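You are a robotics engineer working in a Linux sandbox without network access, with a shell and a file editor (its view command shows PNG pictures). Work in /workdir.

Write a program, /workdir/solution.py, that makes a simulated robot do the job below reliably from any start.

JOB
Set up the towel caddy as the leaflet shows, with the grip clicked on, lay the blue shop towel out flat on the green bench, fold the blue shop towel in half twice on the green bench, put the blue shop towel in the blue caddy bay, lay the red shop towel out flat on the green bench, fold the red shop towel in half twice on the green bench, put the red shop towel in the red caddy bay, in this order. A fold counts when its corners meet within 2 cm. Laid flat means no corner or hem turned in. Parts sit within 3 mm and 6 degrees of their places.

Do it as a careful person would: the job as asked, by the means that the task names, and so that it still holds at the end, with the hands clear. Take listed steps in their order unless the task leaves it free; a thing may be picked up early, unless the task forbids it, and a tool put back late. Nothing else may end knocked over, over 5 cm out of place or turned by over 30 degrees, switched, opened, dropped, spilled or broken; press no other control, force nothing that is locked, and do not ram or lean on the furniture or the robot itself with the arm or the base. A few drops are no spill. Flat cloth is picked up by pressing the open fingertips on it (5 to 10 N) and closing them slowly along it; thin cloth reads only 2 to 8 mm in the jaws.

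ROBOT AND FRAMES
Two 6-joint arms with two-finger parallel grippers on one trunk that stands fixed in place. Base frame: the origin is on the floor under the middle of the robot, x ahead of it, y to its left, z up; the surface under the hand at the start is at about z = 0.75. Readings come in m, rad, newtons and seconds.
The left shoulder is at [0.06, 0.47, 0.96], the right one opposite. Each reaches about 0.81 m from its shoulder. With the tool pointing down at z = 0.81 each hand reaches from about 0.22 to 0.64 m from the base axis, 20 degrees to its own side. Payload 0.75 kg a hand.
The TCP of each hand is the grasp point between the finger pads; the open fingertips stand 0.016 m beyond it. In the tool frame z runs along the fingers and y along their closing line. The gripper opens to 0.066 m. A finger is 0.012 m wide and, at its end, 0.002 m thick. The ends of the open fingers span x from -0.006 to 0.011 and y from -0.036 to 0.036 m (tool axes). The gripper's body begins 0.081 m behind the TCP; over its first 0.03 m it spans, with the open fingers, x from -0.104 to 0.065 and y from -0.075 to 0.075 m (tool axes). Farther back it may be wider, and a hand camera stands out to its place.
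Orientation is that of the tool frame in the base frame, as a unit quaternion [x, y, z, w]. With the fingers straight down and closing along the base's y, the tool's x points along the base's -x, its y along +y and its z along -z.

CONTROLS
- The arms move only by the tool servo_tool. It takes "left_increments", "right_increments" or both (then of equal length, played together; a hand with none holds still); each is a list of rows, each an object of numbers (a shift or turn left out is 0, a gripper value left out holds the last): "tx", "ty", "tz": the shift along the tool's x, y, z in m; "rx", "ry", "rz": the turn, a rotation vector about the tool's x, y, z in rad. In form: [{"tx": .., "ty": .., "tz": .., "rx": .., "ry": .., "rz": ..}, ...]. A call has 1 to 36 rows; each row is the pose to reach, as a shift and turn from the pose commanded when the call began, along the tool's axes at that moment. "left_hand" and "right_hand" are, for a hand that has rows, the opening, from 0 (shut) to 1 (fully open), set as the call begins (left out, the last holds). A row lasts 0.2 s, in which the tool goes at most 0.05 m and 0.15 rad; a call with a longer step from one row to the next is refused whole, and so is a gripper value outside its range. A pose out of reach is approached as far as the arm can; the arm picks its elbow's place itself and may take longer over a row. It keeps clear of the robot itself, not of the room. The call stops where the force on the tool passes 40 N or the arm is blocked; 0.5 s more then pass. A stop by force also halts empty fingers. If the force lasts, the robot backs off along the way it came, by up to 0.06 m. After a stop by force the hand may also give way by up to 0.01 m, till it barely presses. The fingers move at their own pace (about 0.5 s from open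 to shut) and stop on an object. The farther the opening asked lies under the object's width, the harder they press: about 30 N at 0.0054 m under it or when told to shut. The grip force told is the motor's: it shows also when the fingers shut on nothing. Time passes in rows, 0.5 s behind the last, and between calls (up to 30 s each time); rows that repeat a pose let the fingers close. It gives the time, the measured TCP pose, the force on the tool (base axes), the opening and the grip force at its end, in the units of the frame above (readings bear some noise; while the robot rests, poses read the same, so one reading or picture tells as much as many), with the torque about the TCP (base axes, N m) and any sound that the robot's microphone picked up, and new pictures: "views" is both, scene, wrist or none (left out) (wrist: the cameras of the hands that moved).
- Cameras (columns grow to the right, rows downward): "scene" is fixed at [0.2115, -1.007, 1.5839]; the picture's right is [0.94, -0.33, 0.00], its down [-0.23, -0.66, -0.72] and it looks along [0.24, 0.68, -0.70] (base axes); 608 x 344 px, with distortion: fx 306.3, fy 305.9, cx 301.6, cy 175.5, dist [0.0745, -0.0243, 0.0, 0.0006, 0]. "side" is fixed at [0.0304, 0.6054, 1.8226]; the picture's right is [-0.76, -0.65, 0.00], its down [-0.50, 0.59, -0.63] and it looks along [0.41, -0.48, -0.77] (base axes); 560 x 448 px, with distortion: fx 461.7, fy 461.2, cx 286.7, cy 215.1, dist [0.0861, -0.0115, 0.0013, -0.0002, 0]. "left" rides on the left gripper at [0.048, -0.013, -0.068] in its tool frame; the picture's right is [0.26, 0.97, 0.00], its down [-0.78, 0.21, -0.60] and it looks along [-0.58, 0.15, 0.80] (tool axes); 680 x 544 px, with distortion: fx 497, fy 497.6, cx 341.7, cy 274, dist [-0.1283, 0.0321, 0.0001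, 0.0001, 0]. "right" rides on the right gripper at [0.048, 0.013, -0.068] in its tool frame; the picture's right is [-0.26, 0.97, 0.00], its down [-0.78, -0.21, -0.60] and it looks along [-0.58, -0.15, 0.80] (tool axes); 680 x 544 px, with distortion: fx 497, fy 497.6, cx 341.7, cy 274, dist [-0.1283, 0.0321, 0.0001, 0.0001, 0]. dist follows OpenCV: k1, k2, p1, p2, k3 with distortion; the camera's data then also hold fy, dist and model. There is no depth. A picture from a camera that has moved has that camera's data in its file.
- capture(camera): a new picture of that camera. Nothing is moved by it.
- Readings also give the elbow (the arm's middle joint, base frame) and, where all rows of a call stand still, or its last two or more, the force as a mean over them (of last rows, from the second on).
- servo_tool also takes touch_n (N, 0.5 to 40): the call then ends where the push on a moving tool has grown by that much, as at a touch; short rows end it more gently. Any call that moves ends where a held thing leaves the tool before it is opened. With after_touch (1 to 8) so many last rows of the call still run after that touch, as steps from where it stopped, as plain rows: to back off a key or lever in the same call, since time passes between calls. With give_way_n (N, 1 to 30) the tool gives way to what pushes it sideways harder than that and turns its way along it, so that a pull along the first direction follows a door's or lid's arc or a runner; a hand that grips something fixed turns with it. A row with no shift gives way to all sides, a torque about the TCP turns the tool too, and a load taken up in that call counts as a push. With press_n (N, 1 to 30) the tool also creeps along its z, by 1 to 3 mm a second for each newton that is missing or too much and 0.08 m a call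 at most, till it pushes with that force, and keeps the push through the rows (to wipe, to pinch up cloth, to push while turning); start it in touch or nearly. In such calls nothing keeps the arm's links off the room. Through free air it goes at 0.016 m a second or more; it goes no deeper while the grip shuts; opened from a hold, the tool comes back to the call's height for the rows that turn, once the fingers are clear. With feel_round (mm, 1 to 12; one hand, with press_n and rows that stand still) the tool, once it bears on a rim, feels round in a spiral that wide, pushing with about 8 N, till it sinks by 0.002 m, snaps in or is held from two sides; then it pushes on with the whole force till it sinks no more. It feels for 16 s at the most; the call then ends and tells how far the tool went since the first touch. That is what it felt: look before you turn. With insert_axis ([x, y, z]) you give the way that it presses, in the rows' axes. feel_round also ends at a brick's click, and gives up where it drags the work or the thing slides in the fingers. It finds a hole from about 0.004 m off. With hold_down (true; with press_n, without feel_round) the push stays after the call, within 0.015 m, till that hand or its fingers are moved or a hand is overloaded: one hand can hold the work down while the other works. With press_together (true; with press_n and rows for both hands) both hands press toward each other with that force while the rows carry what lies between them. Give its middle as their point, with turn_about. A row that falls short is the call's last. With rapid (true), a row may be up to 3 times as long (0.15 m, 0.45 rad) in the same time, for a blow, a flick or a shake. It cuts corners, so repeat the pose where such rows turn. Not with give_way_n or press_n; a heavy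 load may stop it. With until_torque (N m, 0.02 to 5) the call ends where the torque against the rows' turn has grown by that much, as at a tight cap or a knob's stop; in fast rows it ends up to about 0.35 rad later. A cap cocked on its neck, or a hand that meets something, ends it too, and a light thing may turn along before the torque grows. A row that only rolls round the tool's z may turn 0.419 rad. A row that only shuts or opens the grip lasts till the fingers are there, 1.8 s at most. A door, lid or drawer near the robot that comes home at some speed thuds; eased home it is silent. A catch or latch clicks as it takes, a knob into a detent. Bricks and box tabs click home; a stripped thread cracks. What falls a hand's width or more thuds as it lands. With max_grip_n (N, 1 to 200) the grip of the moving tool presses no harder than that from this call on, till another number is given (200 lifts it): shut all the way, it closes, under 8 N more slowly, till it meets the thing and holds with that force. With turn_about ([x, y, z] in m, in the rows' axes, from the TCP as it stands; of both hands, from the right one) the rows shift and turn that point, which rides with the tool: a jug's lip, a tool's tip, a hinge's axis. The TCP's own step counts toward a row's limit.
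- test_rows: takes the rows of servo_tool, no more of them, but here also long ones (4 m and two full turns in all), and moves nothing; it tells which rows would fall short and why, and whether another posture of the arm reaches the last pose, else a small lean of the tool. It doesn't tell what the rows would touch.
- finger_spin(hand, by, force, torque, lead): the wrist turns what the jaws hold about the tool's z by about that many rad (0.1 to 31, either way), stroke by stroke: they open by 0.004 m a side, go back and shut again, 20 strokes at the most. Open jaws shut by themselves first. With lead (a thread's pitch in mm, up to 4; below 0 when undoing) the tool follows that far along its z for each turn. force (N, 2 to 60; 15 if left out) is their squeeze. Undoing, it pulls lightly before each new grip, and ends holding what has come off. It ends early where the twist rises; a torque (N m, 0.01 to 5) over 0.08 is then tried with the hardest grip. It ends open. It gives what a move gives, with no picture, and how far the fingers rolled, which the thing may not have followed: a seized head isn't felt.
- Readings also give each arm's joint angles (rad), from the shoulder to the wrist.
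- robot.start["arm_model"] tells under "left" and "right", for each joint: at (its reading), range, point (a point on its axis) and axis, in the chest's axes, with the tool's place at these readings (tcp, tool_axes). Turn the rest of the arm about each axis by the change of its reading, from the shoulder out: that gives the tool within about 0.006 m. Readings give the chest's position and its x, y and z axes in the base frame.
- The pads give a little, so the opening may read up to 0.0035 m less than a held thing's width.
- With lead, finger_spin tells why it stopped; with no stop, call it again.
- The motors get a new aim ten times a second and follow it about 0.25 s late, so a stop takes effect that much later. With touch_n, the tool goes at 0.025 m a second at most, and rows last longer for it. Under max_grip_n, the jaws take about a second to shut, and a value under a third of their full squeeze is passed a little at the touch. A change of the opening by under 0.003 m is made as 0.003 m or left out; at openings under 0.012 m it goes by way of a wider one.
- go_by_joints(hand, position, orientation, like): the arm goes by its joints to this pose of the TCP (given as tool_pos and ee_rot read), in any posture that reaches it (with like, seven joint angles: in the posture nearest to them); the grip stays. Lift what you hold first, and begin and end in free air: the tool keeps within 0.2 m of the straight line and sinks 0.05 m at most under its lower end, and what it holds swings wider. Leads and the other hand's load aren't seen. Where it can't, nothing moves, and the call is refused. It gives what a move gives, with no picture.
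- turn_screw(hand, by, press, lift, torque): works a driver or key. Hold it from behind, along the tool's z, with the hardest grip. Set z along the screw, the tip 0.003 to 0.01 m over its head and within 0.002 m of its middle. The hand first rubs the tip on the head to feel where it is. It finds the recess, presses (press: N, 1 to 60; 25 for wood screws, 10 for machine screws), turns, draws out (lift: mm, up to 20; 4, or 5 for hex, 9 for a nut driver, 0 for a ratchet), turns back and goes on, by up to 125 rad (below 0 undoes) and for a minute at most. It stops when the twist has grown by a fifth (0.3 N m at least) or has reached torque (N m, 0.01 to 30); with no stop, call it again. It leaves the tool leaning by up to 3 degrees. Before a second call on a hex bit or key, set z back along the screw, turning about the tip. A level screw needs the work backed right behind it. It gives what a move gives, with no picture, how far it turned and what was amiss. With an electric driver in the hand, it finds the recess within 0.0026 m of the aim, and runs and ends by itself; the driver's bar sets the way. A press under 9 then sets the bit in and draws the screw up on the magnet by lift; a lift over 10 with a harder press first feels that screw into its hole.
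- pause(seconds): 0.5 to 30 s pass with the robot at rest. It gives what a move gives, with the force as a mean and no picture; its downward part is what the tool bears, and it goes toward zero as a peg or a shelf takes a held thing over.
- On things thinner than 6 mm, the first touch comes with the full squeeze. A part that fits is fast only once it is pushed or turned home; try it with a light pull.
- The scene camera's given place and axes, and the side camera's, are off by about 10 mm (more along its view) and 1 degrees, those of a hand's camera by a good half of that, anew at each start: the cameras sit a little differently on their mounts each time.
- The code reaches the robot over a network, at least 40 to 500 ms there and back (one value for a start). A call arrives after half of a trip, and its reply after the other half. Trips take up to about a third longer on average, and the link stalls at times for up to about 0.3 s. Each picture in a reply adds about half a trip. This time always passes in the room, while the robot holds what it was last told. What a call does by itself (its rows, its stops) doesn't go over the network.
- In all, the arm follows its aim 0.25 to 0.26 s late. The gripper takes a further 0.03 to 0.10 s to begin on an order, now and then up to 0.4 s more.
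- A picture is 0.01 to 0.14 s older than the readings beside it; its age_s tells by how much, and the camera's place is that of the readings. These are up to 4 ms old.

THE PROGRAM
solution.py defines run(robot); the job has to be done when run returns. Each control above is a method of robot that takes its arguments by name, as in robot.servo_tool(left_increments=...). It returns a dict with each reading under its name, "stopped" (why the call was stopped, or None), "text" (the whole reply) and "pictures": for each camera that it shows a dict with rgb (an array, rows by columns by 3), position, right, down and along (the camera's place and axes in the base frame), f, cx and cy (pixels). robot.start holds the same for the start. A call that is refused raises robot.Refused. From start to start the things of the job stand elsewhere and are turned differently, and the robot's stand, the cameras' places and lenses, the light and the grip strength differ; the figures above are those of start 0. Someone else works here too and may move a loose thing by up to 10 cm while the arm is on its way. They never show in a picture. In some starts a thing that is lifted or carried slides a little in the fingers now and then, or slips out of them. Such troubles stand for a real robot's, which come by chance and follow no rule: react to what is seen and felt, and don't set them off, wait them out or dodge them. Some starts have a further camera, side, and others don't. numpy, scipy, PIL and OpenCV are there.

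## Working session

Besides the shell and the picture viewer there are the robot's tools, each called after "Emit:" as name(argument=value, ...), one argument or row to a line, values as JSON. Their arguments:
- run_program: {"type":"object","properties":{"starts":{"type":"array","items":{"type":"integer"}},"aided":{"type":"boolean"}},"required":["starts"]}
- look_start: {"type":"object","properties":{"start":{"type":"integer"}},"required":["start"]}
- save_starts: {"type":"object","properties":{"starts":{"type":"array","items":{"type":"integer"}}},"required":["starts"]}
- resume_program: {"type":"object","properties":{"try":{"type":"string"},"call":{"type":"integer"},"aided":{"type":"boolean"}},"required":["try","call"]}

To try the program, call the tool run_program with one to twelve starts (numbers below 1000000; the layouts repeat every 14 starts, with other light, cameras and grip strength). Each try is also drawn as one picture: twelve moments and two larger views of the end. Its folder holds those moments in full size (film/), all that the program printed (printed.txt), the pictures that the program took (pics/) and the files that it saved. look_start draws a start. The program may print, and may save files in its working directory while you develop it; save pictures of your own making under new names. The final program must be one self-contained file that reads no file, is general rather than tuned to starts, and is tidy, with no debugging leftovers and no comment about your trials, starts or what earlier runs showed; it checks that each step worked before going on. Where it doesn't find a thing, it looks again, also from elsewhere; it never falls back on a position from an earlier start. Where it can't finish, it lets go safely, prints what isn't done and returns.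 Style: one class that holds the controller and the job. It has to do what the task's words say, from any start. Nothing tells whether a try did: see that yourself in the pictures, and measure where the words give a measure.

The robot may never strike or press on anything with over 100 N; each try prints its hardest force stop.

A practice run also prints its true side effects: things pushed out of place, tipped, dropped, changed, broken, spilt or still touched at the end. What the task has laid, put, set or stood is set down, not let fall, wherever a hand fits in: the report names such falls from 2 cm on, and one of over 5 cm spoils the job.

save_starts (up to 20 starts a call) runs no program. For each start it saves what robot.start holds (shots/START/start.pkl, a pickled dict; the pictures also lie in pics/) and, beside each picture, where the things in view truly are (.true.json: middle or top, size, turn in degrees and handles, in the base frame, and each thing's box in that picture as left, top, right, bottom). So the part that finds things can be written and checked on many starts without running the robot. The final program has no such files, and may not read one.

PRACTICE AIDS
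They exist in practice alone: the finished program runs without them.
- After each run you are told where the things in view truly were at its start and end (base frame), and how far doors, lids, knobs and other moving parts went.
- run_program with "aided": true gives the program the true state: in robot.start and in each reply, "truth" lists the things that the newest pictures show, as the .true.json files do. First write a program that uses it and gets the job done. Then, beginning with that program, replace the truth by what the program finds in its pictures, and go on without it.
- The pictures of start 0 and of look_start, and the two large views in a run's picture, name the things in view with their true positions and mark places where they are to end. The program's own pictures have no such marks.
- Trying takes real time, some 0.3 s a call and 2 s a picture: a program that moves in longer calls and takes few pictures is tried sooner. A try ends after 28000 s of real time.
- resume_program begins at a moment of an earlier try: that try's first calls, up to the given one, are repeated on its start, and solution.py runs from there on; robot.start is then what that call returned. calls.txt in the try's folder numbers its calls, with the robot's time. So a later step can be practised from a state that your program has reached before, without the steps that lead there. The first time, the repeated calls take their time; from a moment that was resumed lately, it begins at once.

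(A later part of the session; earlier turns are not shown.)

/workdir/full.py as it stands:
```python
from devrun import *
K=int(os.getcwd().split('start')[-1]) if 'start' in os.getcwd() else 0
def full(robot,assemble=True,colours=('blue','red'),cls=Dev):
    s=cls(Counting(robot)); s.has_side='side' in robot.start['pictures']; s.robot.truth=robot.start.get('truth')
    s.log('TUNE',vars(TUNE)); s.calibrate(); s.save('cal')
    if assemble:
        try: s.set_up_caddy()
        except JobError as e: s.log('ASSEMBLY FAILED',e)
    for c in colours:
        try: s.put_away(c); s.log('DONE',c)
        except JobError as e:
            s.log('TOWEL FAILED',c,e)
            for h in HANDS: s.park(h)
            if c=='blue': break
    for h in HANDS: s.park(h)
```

```bash
cd /workdir && sed -n 420,570p src/p7_towel.py; cat exp8.py; cat exp7.py; cat exp6.py
```

```text
        stops = []
        for (run, height), most in zip(DRAPES[wide], LEANS * (TUNE.lean if folds else 1)):
            for lean in np.r_[most:0:-0.1, 0]:
                poses = {hand: fingertips_over((start + way * length * run, WORK[1], 0) + square @ (grip.point - middle),
                                               turn([0, way * lean, 0]) @ square @ self.grip_pose(grip)[1], length * height)
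                         for hand, grip in grips.items()}
                if all(self.can_work(hand, pose) for hand, pose in poses.items()):
                    break
            stops.append(poses)
        if self.pinch(towel, grips, TUNE.bites[folds], folds + 1):
            self.truth("pinched")
            self.carry({hand: [self.grip_pose(grip, 0, 0.06), self.grip_pose(grip, 0, DRAPES[wide][0][1] * length)]
                        for hand, grip in grips.items()}, 0.12)
            self.hold(HANDS, 2)
            self.truth("plumb")
            self.carry({hand: [stops[0][hand]] for hand in HANDS}, 0.12)
            self.hold(HANDS, 2)
            self.truth("hanging")
            self.carry({hand: [stop[hand] for stop in stops[1:]] for hand in HANDS}, 0.12)
            self.log("widths", [self.width(hand) for hand in HANDS])
            self.laid = way * heading(0.0 if folds else -np.pi / 2 * TUNE.flip)
            place = (start + way * (length * DRAPES[wide][-1][0] - SIDE / 4), WORK[1])
        self.let_go(HANDS, 0.25)
        return self.find_towel(towel.colour, place)

    def stow(self, towel):
        """Scoops up the folded towel by its spine and draws it over the caddy's side into its bay, or first
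        slides it to where that can be done. Returns it as it then lies, or None once it is in the bay."""
        self.park("left")
        self.survey(BAY_VIEWS[towel.colour][:1])
        corners, angle = self.square_of(towel, SIDE / 2)
        inward = min((heading(k * np.pi / 2 - angle) for k in range(4)), key=lambda way: way @ self.laid)
        stage = compose(self.caddy, placed(LABELS[towel.colour], STAGE))[0]
        angle = wrap(bearing(self.caddy[1][:, 1]) - bearing(inward))
        point = towel.centre + (TUNE.scoop - self.span_of(towel, towel.centre, -inward)) * inward
        grips = self.plan_grips({"right": (at(point, 0.003), np.cross(inward, UP), inward)}, 0.0, JAW / 2)
        self.log("stage", angle, (towel.centre - stage) * 1000, bool(grips))
        if not grips or abs(angle) > 0.2 or np.linalg.norm(towel.centre - stage) > 0.025:
            return self.slide_towel(towel, towel.centre, stage, angle)
        grip, wide = grips["right"], min(TUNE.scoop + 0.01, 0.064)
        if self.approach(towel, {"right": self.grip_pose(grip, -wide / 2)}, wide / JAW):
            self.sweep(grips, np.linspace(wide, 0.01, 6), TUNE.tilt, TUNE.force)
            self.truth("scooped")
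            if self.holds_cloth("right"):
                route = [compose(self.caddy, fingertips_at((LABELS[towel.colour], v, z), hand_down(0.0))) for v, z in STOW]
                self.carry({"right": route[:3]}, 0.07)
                self.truth("on rim")
                self.carry({"right": route[3:]}, 0.07)
                self.truth("in bay")
                self.log("width", self.width("right"))
        self.let_go(["right"], TUNE.release)
        return None if self.is_stowed(towel.colour) else self.find_towel(towel.colour, stage)

    def is_stowed(self, colour):
        """Whether the towel lies folded within its bay."""
        self.park("left")
        views = self.survey(BAY_VIEWS[colour])
        middle = compose(self.caddy, placed(LABELS[colour]))[0]
        towel = self.outline_towel(colour, views, middle, FLOOR + 0.006)
        if not towel:
            return False
        self.seen(towel, views)
        u, v, _ = np.abs((towel.outline - middle) @ self.caddy[1]).max(0)
        return self.folds_of(towel) == 2 and u < 0.099 and v < CADDY_V

    def put_away(self, colour):
        """Lays the towel out, folds it twice and stows it. What comes next is read from how it lies."""
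        towel, folds, tries, neat = self.find_towel(colour), None, 0, False
        for _ in range(TUNE.steps):
            seen = self.folds_of(towel)
            if folds is not None and seen not in (folds, folds + 1) and not TUNE.redo and folds:
                break
            folds = seen if seen == 0 or (folds is not None and seen in (folds, folds + 1)) else None
            self.log("STATE", colour, folds)
            self.mark(f"{colour}_{self.robot.n}")
            try:
                if folds is None:
                    if tries > TUNE.passes:
                        break
                    tries, neat = tries + 1, False
                    towel = self.spread(towel, 0.3 * max(0, tries - 5))
                elif folds == 0 and not neat:
                    towel, neat = self.neaten(towel), True
                elif folds >= TUNE.until:
                    return
                elif folds < 2:
                    towel = self.fold(towel, folds)
                else:
                    towel = self.stow(towel)
                    if not towel:
                        return
            except (JobError, self.robot.Refused) as trouble:
                self.log("TROUBLE", trouble)
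                self.set_down()
                towel = self.find_towel(colour, towel.centre)
        raise JobError(f"the {colour} towel is not folded and stowed")

    def set_down(self):
        """Lowers whatever cloth the hands hold, lets it go and takes them out of the way."""
        holding = [hand for hand in HANDS if self.holds_cloth(hand)]
        for hand in holding:
            pose = self.pose(hand)
            u, v, _ = np.abs((fingertips_of(pose) - self.caddy[0]) @ self.caddy[1])
            lowest = BENCH_Z + 0.015 + RIM * (u < CADDY_U + 0.04 and v < CADDY_V + 0.04)
            self.try_move(hand, raised(pose, min(0.0, lowest - fingertips_of(pose)[2])))
        for hand in holding:
            self.hold([hand], 2, grip={hand: 0.5})
        for hand in HANDS:
            if self.pose(hand)[0][2] < BENCH_Z + 0.1:
                self.try_move(hand, raised(self.pose(hand), 0.07))
            self.park(hand)

    def try_move(self, hand, pose):
        """Moves as far toward the pose as the hand can reach."""
        start = self.pose(hand)
        for share in (1.0, 0.7, 0.4):
            try:
                return self.move({hand: blend(start, pose, share)}, 0.1)
            except (JobError, self.robot.Refused):
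                continue
        return None

    # ------------------------------------------------------------------------- job

    def retire(self, hand):
        """Sets down whatever the hand still holds and takes it out of the way."""
        self.move({hand: self.pose(hand)[0] + 0.05 * UP})
        self.park(hand)

    def run(self):
        steps = [("find the caddy", self.calibrate), ("set up the caddy", self.set_up_caddy),
                 ("put away the blue towel", lambda: self.put_away("blue")),
                 ("put away the red towel", lambda: self.put_away("red"))]
        while steps:
            try:
                steps[0][1]()
            except (JobError, self.robot.Refused) as trouble:
                print(f"Stopped: {trouble}. Not done: {', '.join(name for name, _ in steps)}.")
                break
            steps.pop(0)
        for hand in HANDS:
            self.park(hand)


def run(robot):
    TowelJob(robot).run()
from exp6 import *
class Exp8(Exp6):
    recipe=None; F=10
    def pinch(s,towel,grips,bite,plies=1):
        s.second=plies==2
        if plies!=2: return Dev.pinch(s,towel,grips,bite,plies)
        hands=list(grips); F=s.F; push=dict.fromkeys(hands,-F*UP)
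        P=lambda tilts:{h:s.grip_pose(g,0,0,t) for (h,g),t in zip(grips.items(),tilts)}
        if not s.approach(towel,P([0,0]),1.0): return False
        s.touch_down(P([0,0]),F); Z=[]
        def rd(h):
            p=s.pose(h); y=p[1][:,1]*np.sign(p[1][0,1]); return fingertips_of(p)[2]*1000-750,y[2]*1000
        Z.append([rd(h) for h in hands])
        for t in (.045,-.045,.045):
            s.follow({h:[p]*2 for h,p in P([t,t]).items()},forces=push); Z.append([rd(h) for h in hands])
        Z=np.array(Z); c=(Z[2,:,0]-(Z[1,:,0]+Z[3,:,0])/2)/68
        s.log('ROCK',Z.transpose(1,0,2).round(2).tolist(),'c',c*1000)
        poses=P(np.clip(c,-.03,.03)); s.log('RECIPE',s.recipe)
        for k,(w0,w1) in enumerate(s.recipe):
            if k: s.follow({h:[poses[h]]*2 for h in hands})
            s.follow({h:[raised(poses[h],z) for z in (.002,.008,.016,.02)] for h in hands})
            s.hold(hands,1,grip=dict.fromkeys(hands,w0/66))
            s.touch_down(poses,F); s.log('pressed',[rd(h) for h in hands])
            if k: s.snap('ma')
            s.hold(hands,2,grip=dict.fromkeys(hands,w1/66),max_grip_n=30); s.log('closed',[rd(h) for h in hands])
            if w1: s.snap('seed'); Dev.truth(s,'seeded')
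        s.log("pinched", [(gap(poses[hand], s.pose(hand))[:3] * 1000, s.width(hand), grips[hand].pitch) for hand in grips])
        return all(map(s.holds_cloth,hands))
from exp6 import *
RECIPES=dict(base=[(66,0,7,30)],soft=[(66,0,3,30)],two=[(40,0,7,30),(58,0,7,30)],narrow=[(42,0,9,30)],fast=[(66,0,7,200)],part=[(40,20,7,30),(60,0,7,30)])
class Exp7(Exp6):
    plan=()
    def corners(s):
        s.robot.capture(camera='side' if s.has_side else 'scene'); return np.array(s.true(s.colour+' shop towel')['own_corners'])*1000-[0,0,750]
    def gather(s,towel,grips,name,tag):
        poses, hands = {hand: s.grip_pose(grip) for hand, grip in grips.items()}, list(grips); R=RECIPES[name]
        s.approach(towel,poses,R[0][0]/66)
        for k,(w0,w1,F,sq) in enumerate(R):
            if k:
                s.follow({h:[poses[h]]*2 for h in hands},grip=dict.fromkeys(hands,max(14,R[k-1][1]+3)/66))
                s.follow({h:[raised(poses[h],z) for z in (.008,.016,.02)] for h in hands})
                s.hold(hands,1,grip=dict.fromkeys(hands,w0/66))
            s.touch_down(poses,F)
            if k: s.snap(tag+'a')
            s.hold(hands,2,grip=dict.fromkeys(hands,w1/66),max_grip_n=sq)
        s.log("pinched", [(gap(poses[hand], s.pose(hand))[:3] * 1000, s.width(hand), grips[hand].pitch) for hand in grips])
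        return poses
    def pinch(s,towel,grips,bite,plies=1):
        s.second=plies==2
        if plies!=2: return Dev.pinch(s,towel,grips,bite,plies)
        s.log('RECIPE',s.plan[-1]); s.gather(towel,grips,s.plan[-1],'m'); return all(map(s.holds_cloth,HANDS))
    def trial(s,towel,node,name,tag):
        (far_right, far_left, near_left, near_right), angle = s.square_of(towel, SIDE/2); spots=[]
        for side, far, near in ((-1, far_left, near_left), (1, far_right, near_right)):
            ahead = unit(far - near); inward = side * np.cross(UP, ahead); spot = (far + near) / 2 + 0.03 * inward
            before, behind, beside = (s.span_of(towel, spot, axis) for axis in (ahead, -ahead, -inward))
            spots.append(spot + ((before - behind) / 2+node*SIDE/20) * ahead + (.02 - beside) * inward)
        left, right = spots; along = unit(right - left); ahead = np.cross(UP, along)
        g=s.plan_grips({"left": (left, along, ahead), "right": (right, -along, ahead)}, .35)
        if not g: s.log('no grips'); return towel
        A=s.corners(); P=s.gather(towel,g,name,tag); W=[round(s.width(h)*1e4) for h in HANDS]
        s.move({h:raised(p,.04) for h,p in P.items()},.1,rest=1); B=s.corners(); s.snap(tag+'b')
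        o=np.argsort(-A[:,0]); BO,LI=sorted(o[:2],key=lambda k:-A[k,2]); TO,UI=sorted(o[2:],key=lambda k:-A[k,2]); o=[BO,LI,UI,TO]
        tip=fingertips_of(s.pose('right'))*1000-[0,0,750]; f=lambda a:str(np.round(a).astype(int).tolist()).replace(' ','')
        short=np.array([1,1,0,0] if node>0 else [0,0,1,1])
        used=np.abs(A[o,0]-right[0]*1000)-np.where(short,np.linalg.norm((B[o]-tip)[:,[0,2]],axis=1),np.abs(B[o,0]-tip[0])+22)
        s.log('TRIAL',name,node,'used',f(used),'w',f(W),'pitch',[round(x.pitch,2) for x in g.values()])
        s.touch_down(P,5); s.hold(HANDS,2,grip=dict.fromkeys(HANDS,1.0)); s.move({h:s.pose(h)[0]+.08*UP for h in HANDS},.15)
        return s.find_towel(s.colour,WORK)
    tried=False
    def fold(s,towel,folds):
        if folds==1 and not s.tried and abs(s.square_of(towel,SIDE/2)[1])<.3:
            s.tried=True
            for node,name,tag in zip((5,-5),s.plan,'fn'): towel=s.trial(towel,node,name,tag)
            s.log('STATE',s.colour,1)
        return super().fold(towel,folds)
from full import *
import glob
from dev import loadview
RUN=int(os.path.basename(os.getcwd())[:3]) if os.path.basename(os.getcwd())[:3].isdigit() else 0
class Exp6(Dev):
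    style='plain'; squeeze=30
    def snap(s,tag,hands=('right',)):
        for h in hands:
            p=s.robot.capture(camera=h)['pictures'][h]['rgb']; cv2.imwrite(f'w_{s.colour}_{tag}_{h[0]}.png',np.ascontiguousarray(p[::-1,::-1,::-1]))
    def truth(s,tag):
        super().truth(tag)
        if s.second and tag in('pinched','plumb','hanging'): s.snap(tag)
    second=False
    def pinch(s,towel,grips,bite,plies=1):
        s.second=plies==2
        if plies!=2 or s.style=='plain': return super().pinch(towel,grips,bite,plies)
        poses, hands = {hand: s.grip_pose(grip) for hand, grip in grips.items()}, list(grips)
        if not s.approach(towel, poses, s.stages[0][0]/66 if s.style=='two' else bite / JAW): return False
        if s.style=='steps':
            s.touch_down(poses,7); s.snap('66')
            for w in (50,36,24,14):
                s.hold(hands,2,grip=dict.fromkeys(hands,w/66),max_grip_n=30); s.snap(str(w))
            s.hold(hands,2,grip=dict.fromkeys(hands,0.0))
        if s.style=='zip':
            s.move({'right':raised(poses['right'],.03)},grip={'right':.044/JAW})
            s.touch_down({'left':poses['left']},7); s.hold(['left'],2,grip={'left':0.0},max_grip_n=30); s.snap('zip'); Dev.truth(s,'zipped')
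            s.touch_down({'right':poses['right']},7); s.snap('44'); s.hold(['right'],2,grip={'right':0.0},max_grip_n=30)
        if s.style=='two':
            for k,(w0,w1,F) in enumerate(s.stages):
                if k:
                    s.follow({h:[raised(poses[h],z) for z in (0,.002,.004)] for h in hands})
                    s.hold(hands,2,grip=dict.fromkeys(hands,w0/66))
                    s.follow({h:[raised(poses[h],z) for z in (.002,0,0,0)] for h in hands},forces=dict.fromkeys(hands,np.outer([0,.4,.8,1],-F*UP)))
                else: s.touch_down(poses,F)
                s.snap(f'a{k}'); s.hold(hands,2,grip=dict.fromkeys(hands,w1/66),max_grip_n=s.squeeze)
                if k<len(s.stages)-1: s.snap(f'b{k}'); Dev.truth(s,'gathered')
        s.log("pinched", [(gap(poses[hand], s.pose(hand))[:3] * 1000, s.width(hand), grips[hand].pitch) for hand in grips])
        return all(map(s.holds_cloth,hands))
def one(robot,colour,cls=Exp6,**kw):
    s=cls(Counting(robot)); s.has_side='side' in robot.start['pictures']; s.robot.truth=robot.start.get('truth')
    vars(TUNE).update(dict(passes=2,steps=10,until=2,colour=colour),**kw); s.style=kw.get('style','plain'); s.stages=kw.get('stages')
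    s.log('TUNE',vars(TUNE)); s.calibrate()
    if colour=='red':
        b=s.find_towel('blue'); s.slide_towel(b,b.centre,at((.30,.40),0),0.0)
    s.put_away(colour)

def again(robot,f,**kw):
    s=Exp6.load(robot,'/workdir/runs/'+f+'.pkl'); s.has_side=any('side' in x for x in os.listdir('/workdir/runs/'+f.split('/')[0]+'/pics'))
    vars(s).update(kw); s.log('TUNE',dict(vars(TUNE),**kw)); c=s.colour
    t=s.outline_towel(c,[loadview(x)[0] for x in sorted(glob.glob('/workdir/runs/'+f.split('/')[0]+'/views/*.pkl')) if int(x[-7:-4])<=s.robot.n][-3:],WORK); s.robot.truth=robot.start.get('truth'); s.seen(t,[]) if 0 else s.log('SEEN','TRUE',(np.array(s.true(c+' shop towel')['own_corners'])*1000-[0,0,750]).round().astype(int)); s.log('STATE',c,1); t=s.fold(t,1); s.log('STATE',c,s.folds_of(t)); return s
```

```bash
cd /workdir && cat src/p6_towel_vision.py; cat devrun.py
```

```text
    # ---------------------------------------------------------------- seeing a towel

    def views_of(self, place, distance=0.42):
        """Views of a place on the bench from three sides; away from the middle, all by the nearer hand."""
        views = []
        for hand, slant in TOWEL_VIEWS:
            hand = hand if abs(place[1] - WORK[1]) < 0.13 else HANDS[int(place[1] < 0)]
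            self.park(HANDS[hand == "left"])
            pose = self.vantage(hand, at(place, 0), distance, slant)
            if pose is not None and self.try_jump(hand, pose):
                if self.width(hand) < 0.06:
                    self.hold([hand], grip={hand: 1.0})
                views.append(self.look(hand))
        return views

    @staticmethod
    def votes_for(colour, view, points):
        """1 where the view shows cloth at the points, -1 where it shows the ground, else 0."""
        pixels = pixels_of(view, points)
        seen, cloth, green, wood = (sample(view.masks[kind], pixels) for kind in ("seen", colour, "green", "wood"))
        return cv2.GaussianBlur(seen * (cloth - np.maximum(green, wood) * (1 - cloth)), (0, 0), 0.8)

    def outline_towel(self, colour, views, place, height=0.001):
        """The towel's footprint and its outline, anticlockwise in steps of a millimetre. None if there is none.

        A raised edge lies elsewhere in each view, a flat one doesn't; blur is that spread, in mm.
        """
        points = grid(np.subtract(place[:2], 0.3), np.add(place[:2], 0.3), 0.001, height)
        votes = np.array([self.votes_for(colour, view, points) for view in views])
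        outer = (votes.max(0) > 0.3) & (points[..., 0] < 0.82) & (points[..., 1] < 0.53)
        inner = outer & (votes.min(0) > -0.3)
        most = cv2.morphologyEx((outer & (votes.mean(0) > 0.05)).astype(np.uint8), cv2.MORPH_OPEN, np.ones((3, 3)))
        contour = largest_contour(most)
        if cv2.contourArea(contour) < 8000:
            return None
        hidden = ndimage.binary_dilation(~np.any([sample(view.masks["seen"], pixels_of(view, points)) > 0.5
                                                  for view in views], 0), iterations=2)
        hidden &= cv2.fillConvexPoly(np.zeros_like(most), cv2.convexHull(contour), 1) > 0
        contour, inner, outer = largest_contour(most | hidden), inner | hidden, outer | hidden
        most = cv2.drawContours(np.zeros_like(most), [contour], 0, 1, -1) > 0
        ring = ndimage.gaussian_filter1d(contour[:, 0, ::-1].astype(float), 1.2, axis=0, mode="wrap")
        lengths = np.r_[0, np.cumsum(np.linalg.norm(np.diff(ring, axis=0, append=ring[:1]), axis=1))]
        ring = np.transpose([np.interp(np.arange(lengths[-1] - 0.5), lengths[:-1], x, period=lengths[-1])
                             for x in ring.T])
        outward = unit(np.roll(ring, -4, 0) - np.roll(ring, 4, 0))[:, ::-1] * [1, -1]
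        blur = sum(ndimage.map_coordinates((outer & ~inner).astype(np.float32), (ring + k * outward).T, order=1)
                   for k in range(-7, 8))
        outline = at(points[0, 0], 0) + 0.001 * np.c_[ring + 0.5 * outward, np.zeros(len(ring))]
        return SimpleNamespace(colour=colour, points=points, inner=inner & most, outer=outer, outline=outline,
                               ground=votes.min(0) < -0.5, blur=blur, area=most.sum() * 1e-6, centre=at(points[most].mean(0), 0))

    def find_towel(self, colour, guess=None):
        """Looks for the towel, first where it is expected."""
        for place in ([] if guess is None else [guess]) + TOWEL_PLACES:
            for _ in range(3):
                views = self.views_of(place)
                towel = self.outline_towel(colour, views, place) if views else None
                if not towel:
                    break
                if np.linalg.norm(towel.centre[:2] - place[:2]) < 0.06 + max(0.0, 0.05 - towel.area):
                    return self.seen(towel, views)
                place = towel.centre
        raise JobError(f"the {colour} towel is not to be seen")

    def unmoved(self, towel, view, point):
        """Whether the view shows the towel round this point as it was mapped."""
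        near = np.linalg.norm(towel.points[..., :2] - point[:2], axis=2) < 0.045
        votes = self.votes_for(towel.colour, view, towel.points)
        cloth = votes[near & ndimage.binary_erosion(towel.inner, iterations=4)]
        ground = votes[near & ~ndimage.binary_dilation(towel.outer, iterations=4)]
        self.log("unmoved", len(cloth), (cloth < -0.5).mean(), len(ground), (ground > 0.5).mean() if len(ground) else 0)
        return (cloth < -0.5).sum() <= 0.12 * len(cloth) and (ground > 0.5).sum() <= 0.35 * len(ground) + 150

    @staticmethod
    def corners_of(towel, indices=None):
        """The outline's corners, or these points of it: their legs, and how unlike a flat corner of cloth they are."""
        def shifted(steps):
            return np.roll(towel.outline, -steps, 0)

        def covered(k, side, leg):
            """How far the outline leaves this leg outward, as it does where the leg runs under another layer."""
            run = towel.outline[(k + side * np.arange(15, 76)) % len(towel.blur)]
            return ((run - run[0]) @ np.cross(leg, side * UP)).max()

        ahead, behind = unit(shifted(22) - shifted(5)), unit(shifted(-22) - shifted(-5))
        sine = np.cross(ahead, behind)[:, 2]
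        angle = np.arctan2(sine, (ahead * behind).sum(1)) % (2 * np.pi)
        tips = shifted(5) + ahead * (np.cross(shifted(-5) - shifted(5), behind)[:, 2] / np.maximum(sine, 0.3))[:, None]
        blunt = np.linalg.norm(tips - towel.outline, axis=1)
        tip_blur, leg_blur = (ndimage.uniform_filter1d(towel.blur, size, mode="wrap") for size in (13, 45))
        doubt = np.abs(angle - np.pi / 2) / 0.45 + np.maximum(blunt - 0.002, 0) / 0.003 + tip_blur / 4 + leg_blur / 4
        if indices is None:
            indices = sorted(np.flatnonzero(doubt == ndimage.minimum_filter1d(doubt, 61, mode="wrap")), key=doubt.item)
        return [SimpleNamespace(index=k, point=towel.outline[k], legs={1: ahead[k], -1: behind[k]}, doubt=doubt[k],
                                inward=unit(ahead[k] + behind[k]),
                                covered={1: covered(k, 1, ahead[k]), -1: covered(k, -1, behind[k])}) for k in indices]

    @staticmethod
    def side_of(towel, start, end):
        """The outline from one of its points to another: its points, span, length and blur, and how it bulges."""
        indices = (start + np.arange((end - start) % len(towel.blur) + 1)) % len(towel.blur)
        points = towel.outline[indices]
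        outward = np.cross(unit(points[-1] - points[0]), UP)
        return SimpleNamespace(points=points, span=np.linalg.norm(points[-1] - points[0]), length=0.001 * len(indices),
                               blur=towel.blur[indices].mean(), outward=outward, bulge=(points - points[0]) @ outward)

    def quad_of(self, towel):
        """The towel as a four-sided figure, anticlockwise: the corners where its sides would meet, how far the
        cloth falls short of each, and each side's span and bend."""
        angle = np.radians(cv2.minAreaRect(towel.outline[:, :2].astype(np.float32))[2])
        tips = [int(np.argmax(towel.outline @ heading(angle + (k + 0.5) * np.pi / 2))) for k in range(4)]
        normals, offsets, bends = [], [], []
        for k in range(4):
            points = self.side_of(towel, tips[k], tips[k - 3]).points[:, :2]
            first, second = (np.median(points[int(a * len(points)):int(b * len(points)) + 1], 0)
                             for a, b in ((0.08, 0.4), (0.6, 0.92)))
            across = angle + (k + 1) * np.pi / 2
            normals.append(heading(across + np.clip(wrap(bearing(second - first) - np.pi / 2 - across), -0.5, 0.5))[:2])
            offsets.append(normals[k] @ (first + second) / 2)
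            bends.append(np.percentile(np.abs(points @ normals[k] - offsets[k]), 90))
        corners = np.array([at(np.linalg.solve([normals[k - 1], normals[k]], [offsets[k - 1], offsets[k]]), 0)
                            for k in range(4)])
        inward = unit(towel.centre - corners)
        curls = np.array([((towel.outline - corner) @ way).min() for corner, way in zip(corners, inward)])
        return SimpleNamespace(corners=corners, curls=curls, bends=np.array(bends),
                               sides=np.linalg.norm(np.roll(corners, -1, 0) - corners, axis=1))

    @staticmethod
    def span_of(towel, point, way):
        """How far the towel reaches this way from a point on it."""
        ahead, beside = ((towel.outline - point) @ axis for axis in (way, np.cross(UP, way)))
        return np.median(ahead[(ahead > 0) & (np.abs(beside) < 0.012)])

    def folds_of(self, towel):
        """How often the towel is neatly folded in half, as far as its outline tells. None if it lies otherwise."""
        quad = self.quad_of(towel)
        if quad.sides.min() > SIDE - 0.03 and towel.area > 0.895 * SIDE ** 2 and quad.bends.max() < 0.0125:
            return 0
        for folds, width in ((1, SIDE), (2, SIDE / 2)):
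            if np.abs(np.sort(quad.sides) - [SIDE / 2 - 0.01, SIDE / 2 - 0.005, width, width]).max() < 0.022:
                return folds
        return None
import sys,pickle,time,os; sys.path.insert(0,'/workdir')
from job import *
del run
import job
np.set_printoptions(linewidth=200,suppress=True,precision=4,legacy='1.25')
r=np.radians
SKIP=('left_','right_','chest','time_s','stops so','left joints allow','right joints allow')
class Counting:
    """robot proxy that counts calls"""
    def __init__(s,robot,n=0): s._r=robot; s.n=n; s.start=robot.start; s.Refused=robot.Refused; s.truth=None; s.t=0
    def __getattr__(s,k):
        f=getattr(s._r,k)
        def g(*a,**kw):
            s.n+=1; o=f(*a,**kw)
            if o.get('truth'): s.truth=o['truth']
            s.t=o.get('time_s',s.t)
            odd=[l[:400] for l in o.get('text','').split('\n') if l and not l.startswith(SKIP)]
            if odd and k not in ('capture','test_rows'): print(f'[{s.n}] TEXT',odd,file=open('log.txt','a'))
            return o
        return g
def tidy(x):
    if isinstance(x,np.ndarray): return tidy(x.tolist())
    if isinstance(x,(list,tuple)): return [tidy(y) for y in x]
    if isinstance(x,dict): return {k:tidy(y) for k,y in x.items()}
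    if isinstance(x,(float,np.floating)): return float(f'{x:.3g}') if abs(x)<1 and abs(x)>=5e-4 else round(float(x),1)
    return x
class Dev(TowelJob):
    def log(s,*a):
        with open('log.txt','a') as f: print(f'[{s.robot.n} {s.robot.t:.0f}s]',*map(tidy,a),file=f)
    def save(s,name):
        d={k:v for k,v in s.__dict__.items() if k not in ('robot','state')}
        pickle.dump((d,s.robot.n),open(name+'.pkl','wb')); s.log('saved',name,'call',s.robot.n,time.strftime('%H:%M:%S'))
    @classmethod
    def load(c,robot,f):
        d,n=pickle.load(open(f,'rb')); s=c.__new__(c); s.chance=np.random.default_rng(0); s.__dict__.update(d); s.robot=Counting(robot,n); s.state=robot.start; return s
    def follow(s,paths,*a,**k):
        o=super().follow(paths,*a,**k)
        m={h:gap(p[-1],s.pose(h)) for h,p in paths.items()}
        if o or any(np.abs(x[:3]).max()>.005 for x in m.values()): s.log('MISS',o,{h:(x[:3]*1000).round().tolist() for h,x in m.items()})
        return o
    def rel(s,pose):
        p=compose(invert(s.caddy),pose); return (p[0]*1000).round(1).tolist(),np.degrees(turn_of(p[1])).round(1).tolist()
    def txt(s): return txt(s)
    def seen(s,towel,views):
        t=s.robot.truth and s.true(towel.colour+' shop towel'); q=s.quad_of(towel)
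        s.log('SEEN',towel.colour,'area',towel.area/SIDE**2,'sides',(q.sides*1000).round().astype(int),'curl',(q.curls*1000).round().astype(int),'bend',(q.bends*1000).round().astype(int),
              'TRUE',t and ((np.array(t['own_corners'])*1000-[0,0,750]).round().astype(int),t['lies_open'],t['top_z'],'maxd',round(1000*max(np.linalg.norm(np.subtract(a,b)) for a in t['own_corners'] for b in t['own_corners']))))
        cv2.imwrite(f'o_{s.robot.n:03d}.png',draw_towel(s,towel,views,t)); return towel
    def truth(s,tag):
        if not s.robot.truth: return
        s.robot.capture(camera='side' if s.has_side else 'scene')
        c=getattr(s,'colour','blue'); t=s.true(c+' shop towel')
        if t:
            C=np.array(t['own_corners'])*1000-[0,0,750]
            s.log('TRUE',tag,C.round().astype(int),t['lies_open'],t['top_z'],'maxd',round(max(np.linalg.norm(a-b) for a in C for b in C)))
    has_side=False
    def find_towel(s,c,*a): s.colour=c; return super().find_towel(c,*a)
    def mark(s,part): s.save(getattr(part,'name',part).replace(' ','_'))
    def look(s,hand):
        v=super().look(hand); os.makedirs('views',exist_ok=True)
        pickle.dump((strip(v),s.caddy,getattr(s,'held',None),s.robot.truth),open(f'views/{s.robot.n:03d}.pkl','wb')); return v
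    def true(s,name):
        T=s.robot.truth; T=T['things'] if isinstance(T,dict) else T
        for t in T:
            if t['name']==name: return t
import traceback
def guarded(f):
    def run(robot):
        try: f(robot)
        except Exception:
            open('log.txt','a').write(traceback.format_exc()); print('FAILED see log')
    return run
def tw(s,c='blue',cam='side'):
    o=s.robot.capture(camera=cam); t=s.true(c+' shop towel')
    s.log(c,t and (t['own_corners'],t['lies_open'],t['top_z'])); return t
def tip_pose(point,R,h=0.0):
    return (at(point,h)-R@[0.0039,0,0.0155],R)
def pinch(s,grips,opening=0.5,force=7,**kw):
    s.move({h:(p[0]+0.03*UP,p[1]) for h,p in grips.items()},grip={h:opening for h in grips})
    paths={h:[(p[0]+z*UP,p[1]) for z in (0.018,0.008,0.002,0,0,0,0)] for h,p in grips.items()}
    s.follow(paths,forces={h:np.outer([0,0,0,.4,.8,1,1],-force*UP) for h in grips})
    for h in grips: s.log(h,'pressed',gap(grips[h],s.pose(h))*1000,s.state[h+'_contact_force'])
    s.hold(list(grips),1,grip={h:0 for h in grips},**kw)
    for h in grips: s.log(h,'shut',gap(grips[h],s.pose(h))*1000,s.width(h),s.state[h+'_gripper_force'])
def ortho(views,centre,half=0.24,step=0.0008,h=0.001):
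    G=grid(np.array(centre[:2])-half,np.array(centre[:2])+half,step,h); acc=0; w=0
    for v in views:
        px=pixels_of(v,G); m=(sample(v.masks['seen'],px)>0.99)*(1.0 if v is views[0] else 1e-3)+1e-7; acc=acc+sample(v.rgb,px)*m[...,None]; w=w+m
    return np.ascontiguousarray(np.clip(acc/w[...,None],0,255).astype(np.uint8)[::-1,::-1,::-1])
def snap(s,hand,centre,c='blue',d=0.42,half=0.24,two=False):
    centre=at(centre,0); V=[]
    for spin in (3,-1.5 if hand=='right' else 1.5)[:1+two]:
        s.jump(hand,s.vantage(hand,centre,d,(0,0),spin)); V.append(s.look(hand))
    step=half/300; im=ortho(V,centre,half,step); t=s.robot.truth and s.true(c+' shop towel')
    if t:
        s.log(c,t['own_corners'],t['lies_open'],t['top_z'])
        for k,p in enumerate(t['own_corners']):
            u=(int((centre[1]+half-p[1])/step),int((centre[0]+half-p[0])/step)); cv2.circle(im,u,3,(0,255,255),1); cv2.putText(im,str(k),(u[0]+6,u[1]),0,0.4,(0,255,255))
< truncated lines 242-396 >
...h))[:3]*1000,s.width(h)) for h in P]); return P
DRAPE=[(0.0,.150),(.04,.135),(.09,.11),(.14,.07),(.19,.03),(.23,.006)]
def drape(s,P,start,way,half=None,shape=DRAPE,c='blue'):
    """P poses; start: middle point where the lay begins; way: unit direction"""
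    mid=np.mean([fingertips_of(p) for p in P.values()],0)
    def at_(pt,z): return {h:fingertips_over(at(pt,0)+fingertips_of(p)-mid,p[1],z) for h,p in P.items()}
    s.carry(seq(at_(mid,.06),at_(mid,shape[0][1]),at_(start,shape[0][1])),.12); s.hold(list(P),2); tc(s,c,'hanging')
    s.carry(seq(*[at_(np.array(start)+d*np.array(way),z) for d,z in shape[1:]]),.12); tc(s,c,'laid')
    s.log('width',[s.width(h) for h in P]); s.let_go(list(P)); tc(s,c,'released')
def prep(s):
    n=unit([1,1,0])
    g=SimpleNamespace(point=at((.293,-.134),0),inward=n,along=np.cross(UP,n),pitch=0.0)
    s.park('left')
    iron(s,{'right':g},inside=.045,reach=.064,tilt=-.015,jump=True); s.hold(['right'],grip={'right':1.0})
    towel=s.find_towel('blue',WORK)
    C=s.quad_of(towel).corners; o=np.argsort(C[:,0]); near=C[o[:2]]; far=C[o[2:]]; near=near[np.argsort(-near[:,1])]; far=far[np.argsort(-far[:,1])]
    M=near+unit(far-near)*.137; e=unit(M[1]-M[0])
    P=midpinch(s,towel,{'left':(M[0]+.02*e,e),'right':(M[1]-.02*e,-e)},.2)
    drape(s,P,(.50,-.02),(-1,0),shape=[(0.0,.150),(.035,.135),(.08,.11),(.125,.07),(.17,.03),(.21,.006)])
    towel=s.find_towel('blue',(.36,-.02)); s.mark('fold1'); return towel
def quad4(s,towel):
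    C=s.quad_of(towel).corners; o=np.argsort(C[:,0]); near=C[o[:2]]; far=C[o[2:]]; return near[np.argsort(-near[:,1])],far[np.argsort(-far[:,1])]
def iron2(s,pair,centre,turnby=.6):
    G={}
    for h,p,q in zip(HANDS,pair,pair[::-1]):
        e=unit(q-p); n=np.cross(UP,e); n*=np.sign(n@(centre-p)); inward=unit(n*np.cos(turnby)+e*np.sin(turnby)); along=unit(e-(e@inward)*inward)
        G[h]=SimpleNamespace(point=p+.003*along,inward=inward,along=along,pitch=0.1 if p[0]<.45 else .35)
    iron(s,G,inside=.048,reach=.064,tilt=-.015,jump=True); s.hold(HANDS,grip=dict.fromkeys(HANDS,1.0))
SHALLOW=[(0.0,.142),(.02,.127),(.07,.115),(.12,.10),(.165,.075),(.21,.04),(.245,.006)]
def drape2(s,P,start,way,lean,shape,c='blue'):
    mid=np.mean([fingertips_of(p) for p in P.values()],0); T=turn(lean*np.cross(UP,[*way,0]))
    def at_(pt,z,R): return {h:fingertips_over(at(pt,0)+fingertips_of(p)-mid,R@p[1],z) for h,p in P.items()}
    I=np.eye(3)
    s.carry(seq(at_(mid,.06,I),at_(mid,shape[0][1],I),at_(start,shape[0][1],T)),.12); s.hold(list(P),2); tc(s,c,'hanging')
    s.carry(seq(*[at_(np.array(start)+d*np.array(way),z,T) for d,z in shape[1:]]),.12); tc(s,c,'laid')
    s.log('width',[s.width(h) for h in P],[s.joints(h) for h in P])
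    s.follow({h:[s.arms[h].goal]*3 for h in P},grip=dict.fromkeys(P,.25))
    s.move({h:[s.pose(h)[0]-.05*s.pose(h)[1][:,2],s.pose(h)[0]-.05*s.pose(h)[1][:,2]+.06*UP] for h in P},speed=.12)
    s.hold(list(P),grip=dict.fromkeys(P,1.0)); tc(s,c,'released')
def axis_of(s,towel):
    C=s.quad_of(towel).corners; d=np.roll(C,-1,0)-C; k=np.argmax(np.abs(d[:,1])); a=unit(d[k]-d[k-2]); a=np.cross(a,UP); return C.mean(0),a*np.sign(a[0])
def stow2(s,towel,c='blue',force=7):
    m,a=axis_of(s,towel); s.survey(BAY_VIEWS[c][:1])
    P=midpinch(s,towel,{'right':(at(m,.004),a)},0,bite=.066,force=force); tc(s,c,'pinched'); s.look('right')
    B=lambda z:compose(s.caddy,fingertips_at((LABELS[c],0,z),hand_down(0.0)))
    s.carry({'right':[raised(P['right'],.11),B(.115)]},.1); tc(s,c,'over bay'); s.look('right'); s.log(s.width('right'))
    s.move({'right':B(.04)},.08); s.touch_down({'right':B(.011)},3); tc(s,c,'down')
    for w in (.3,.55,.8,1): s.follow({'right':[B(.011)]},forces={'right':-3*UP},grip={'right':w})
    s.hold(['right'],1); tc(s,c,'spread')
    s.move({'right':B(.12)},.1); s.log('stowed',s.is_stowed(c))
```

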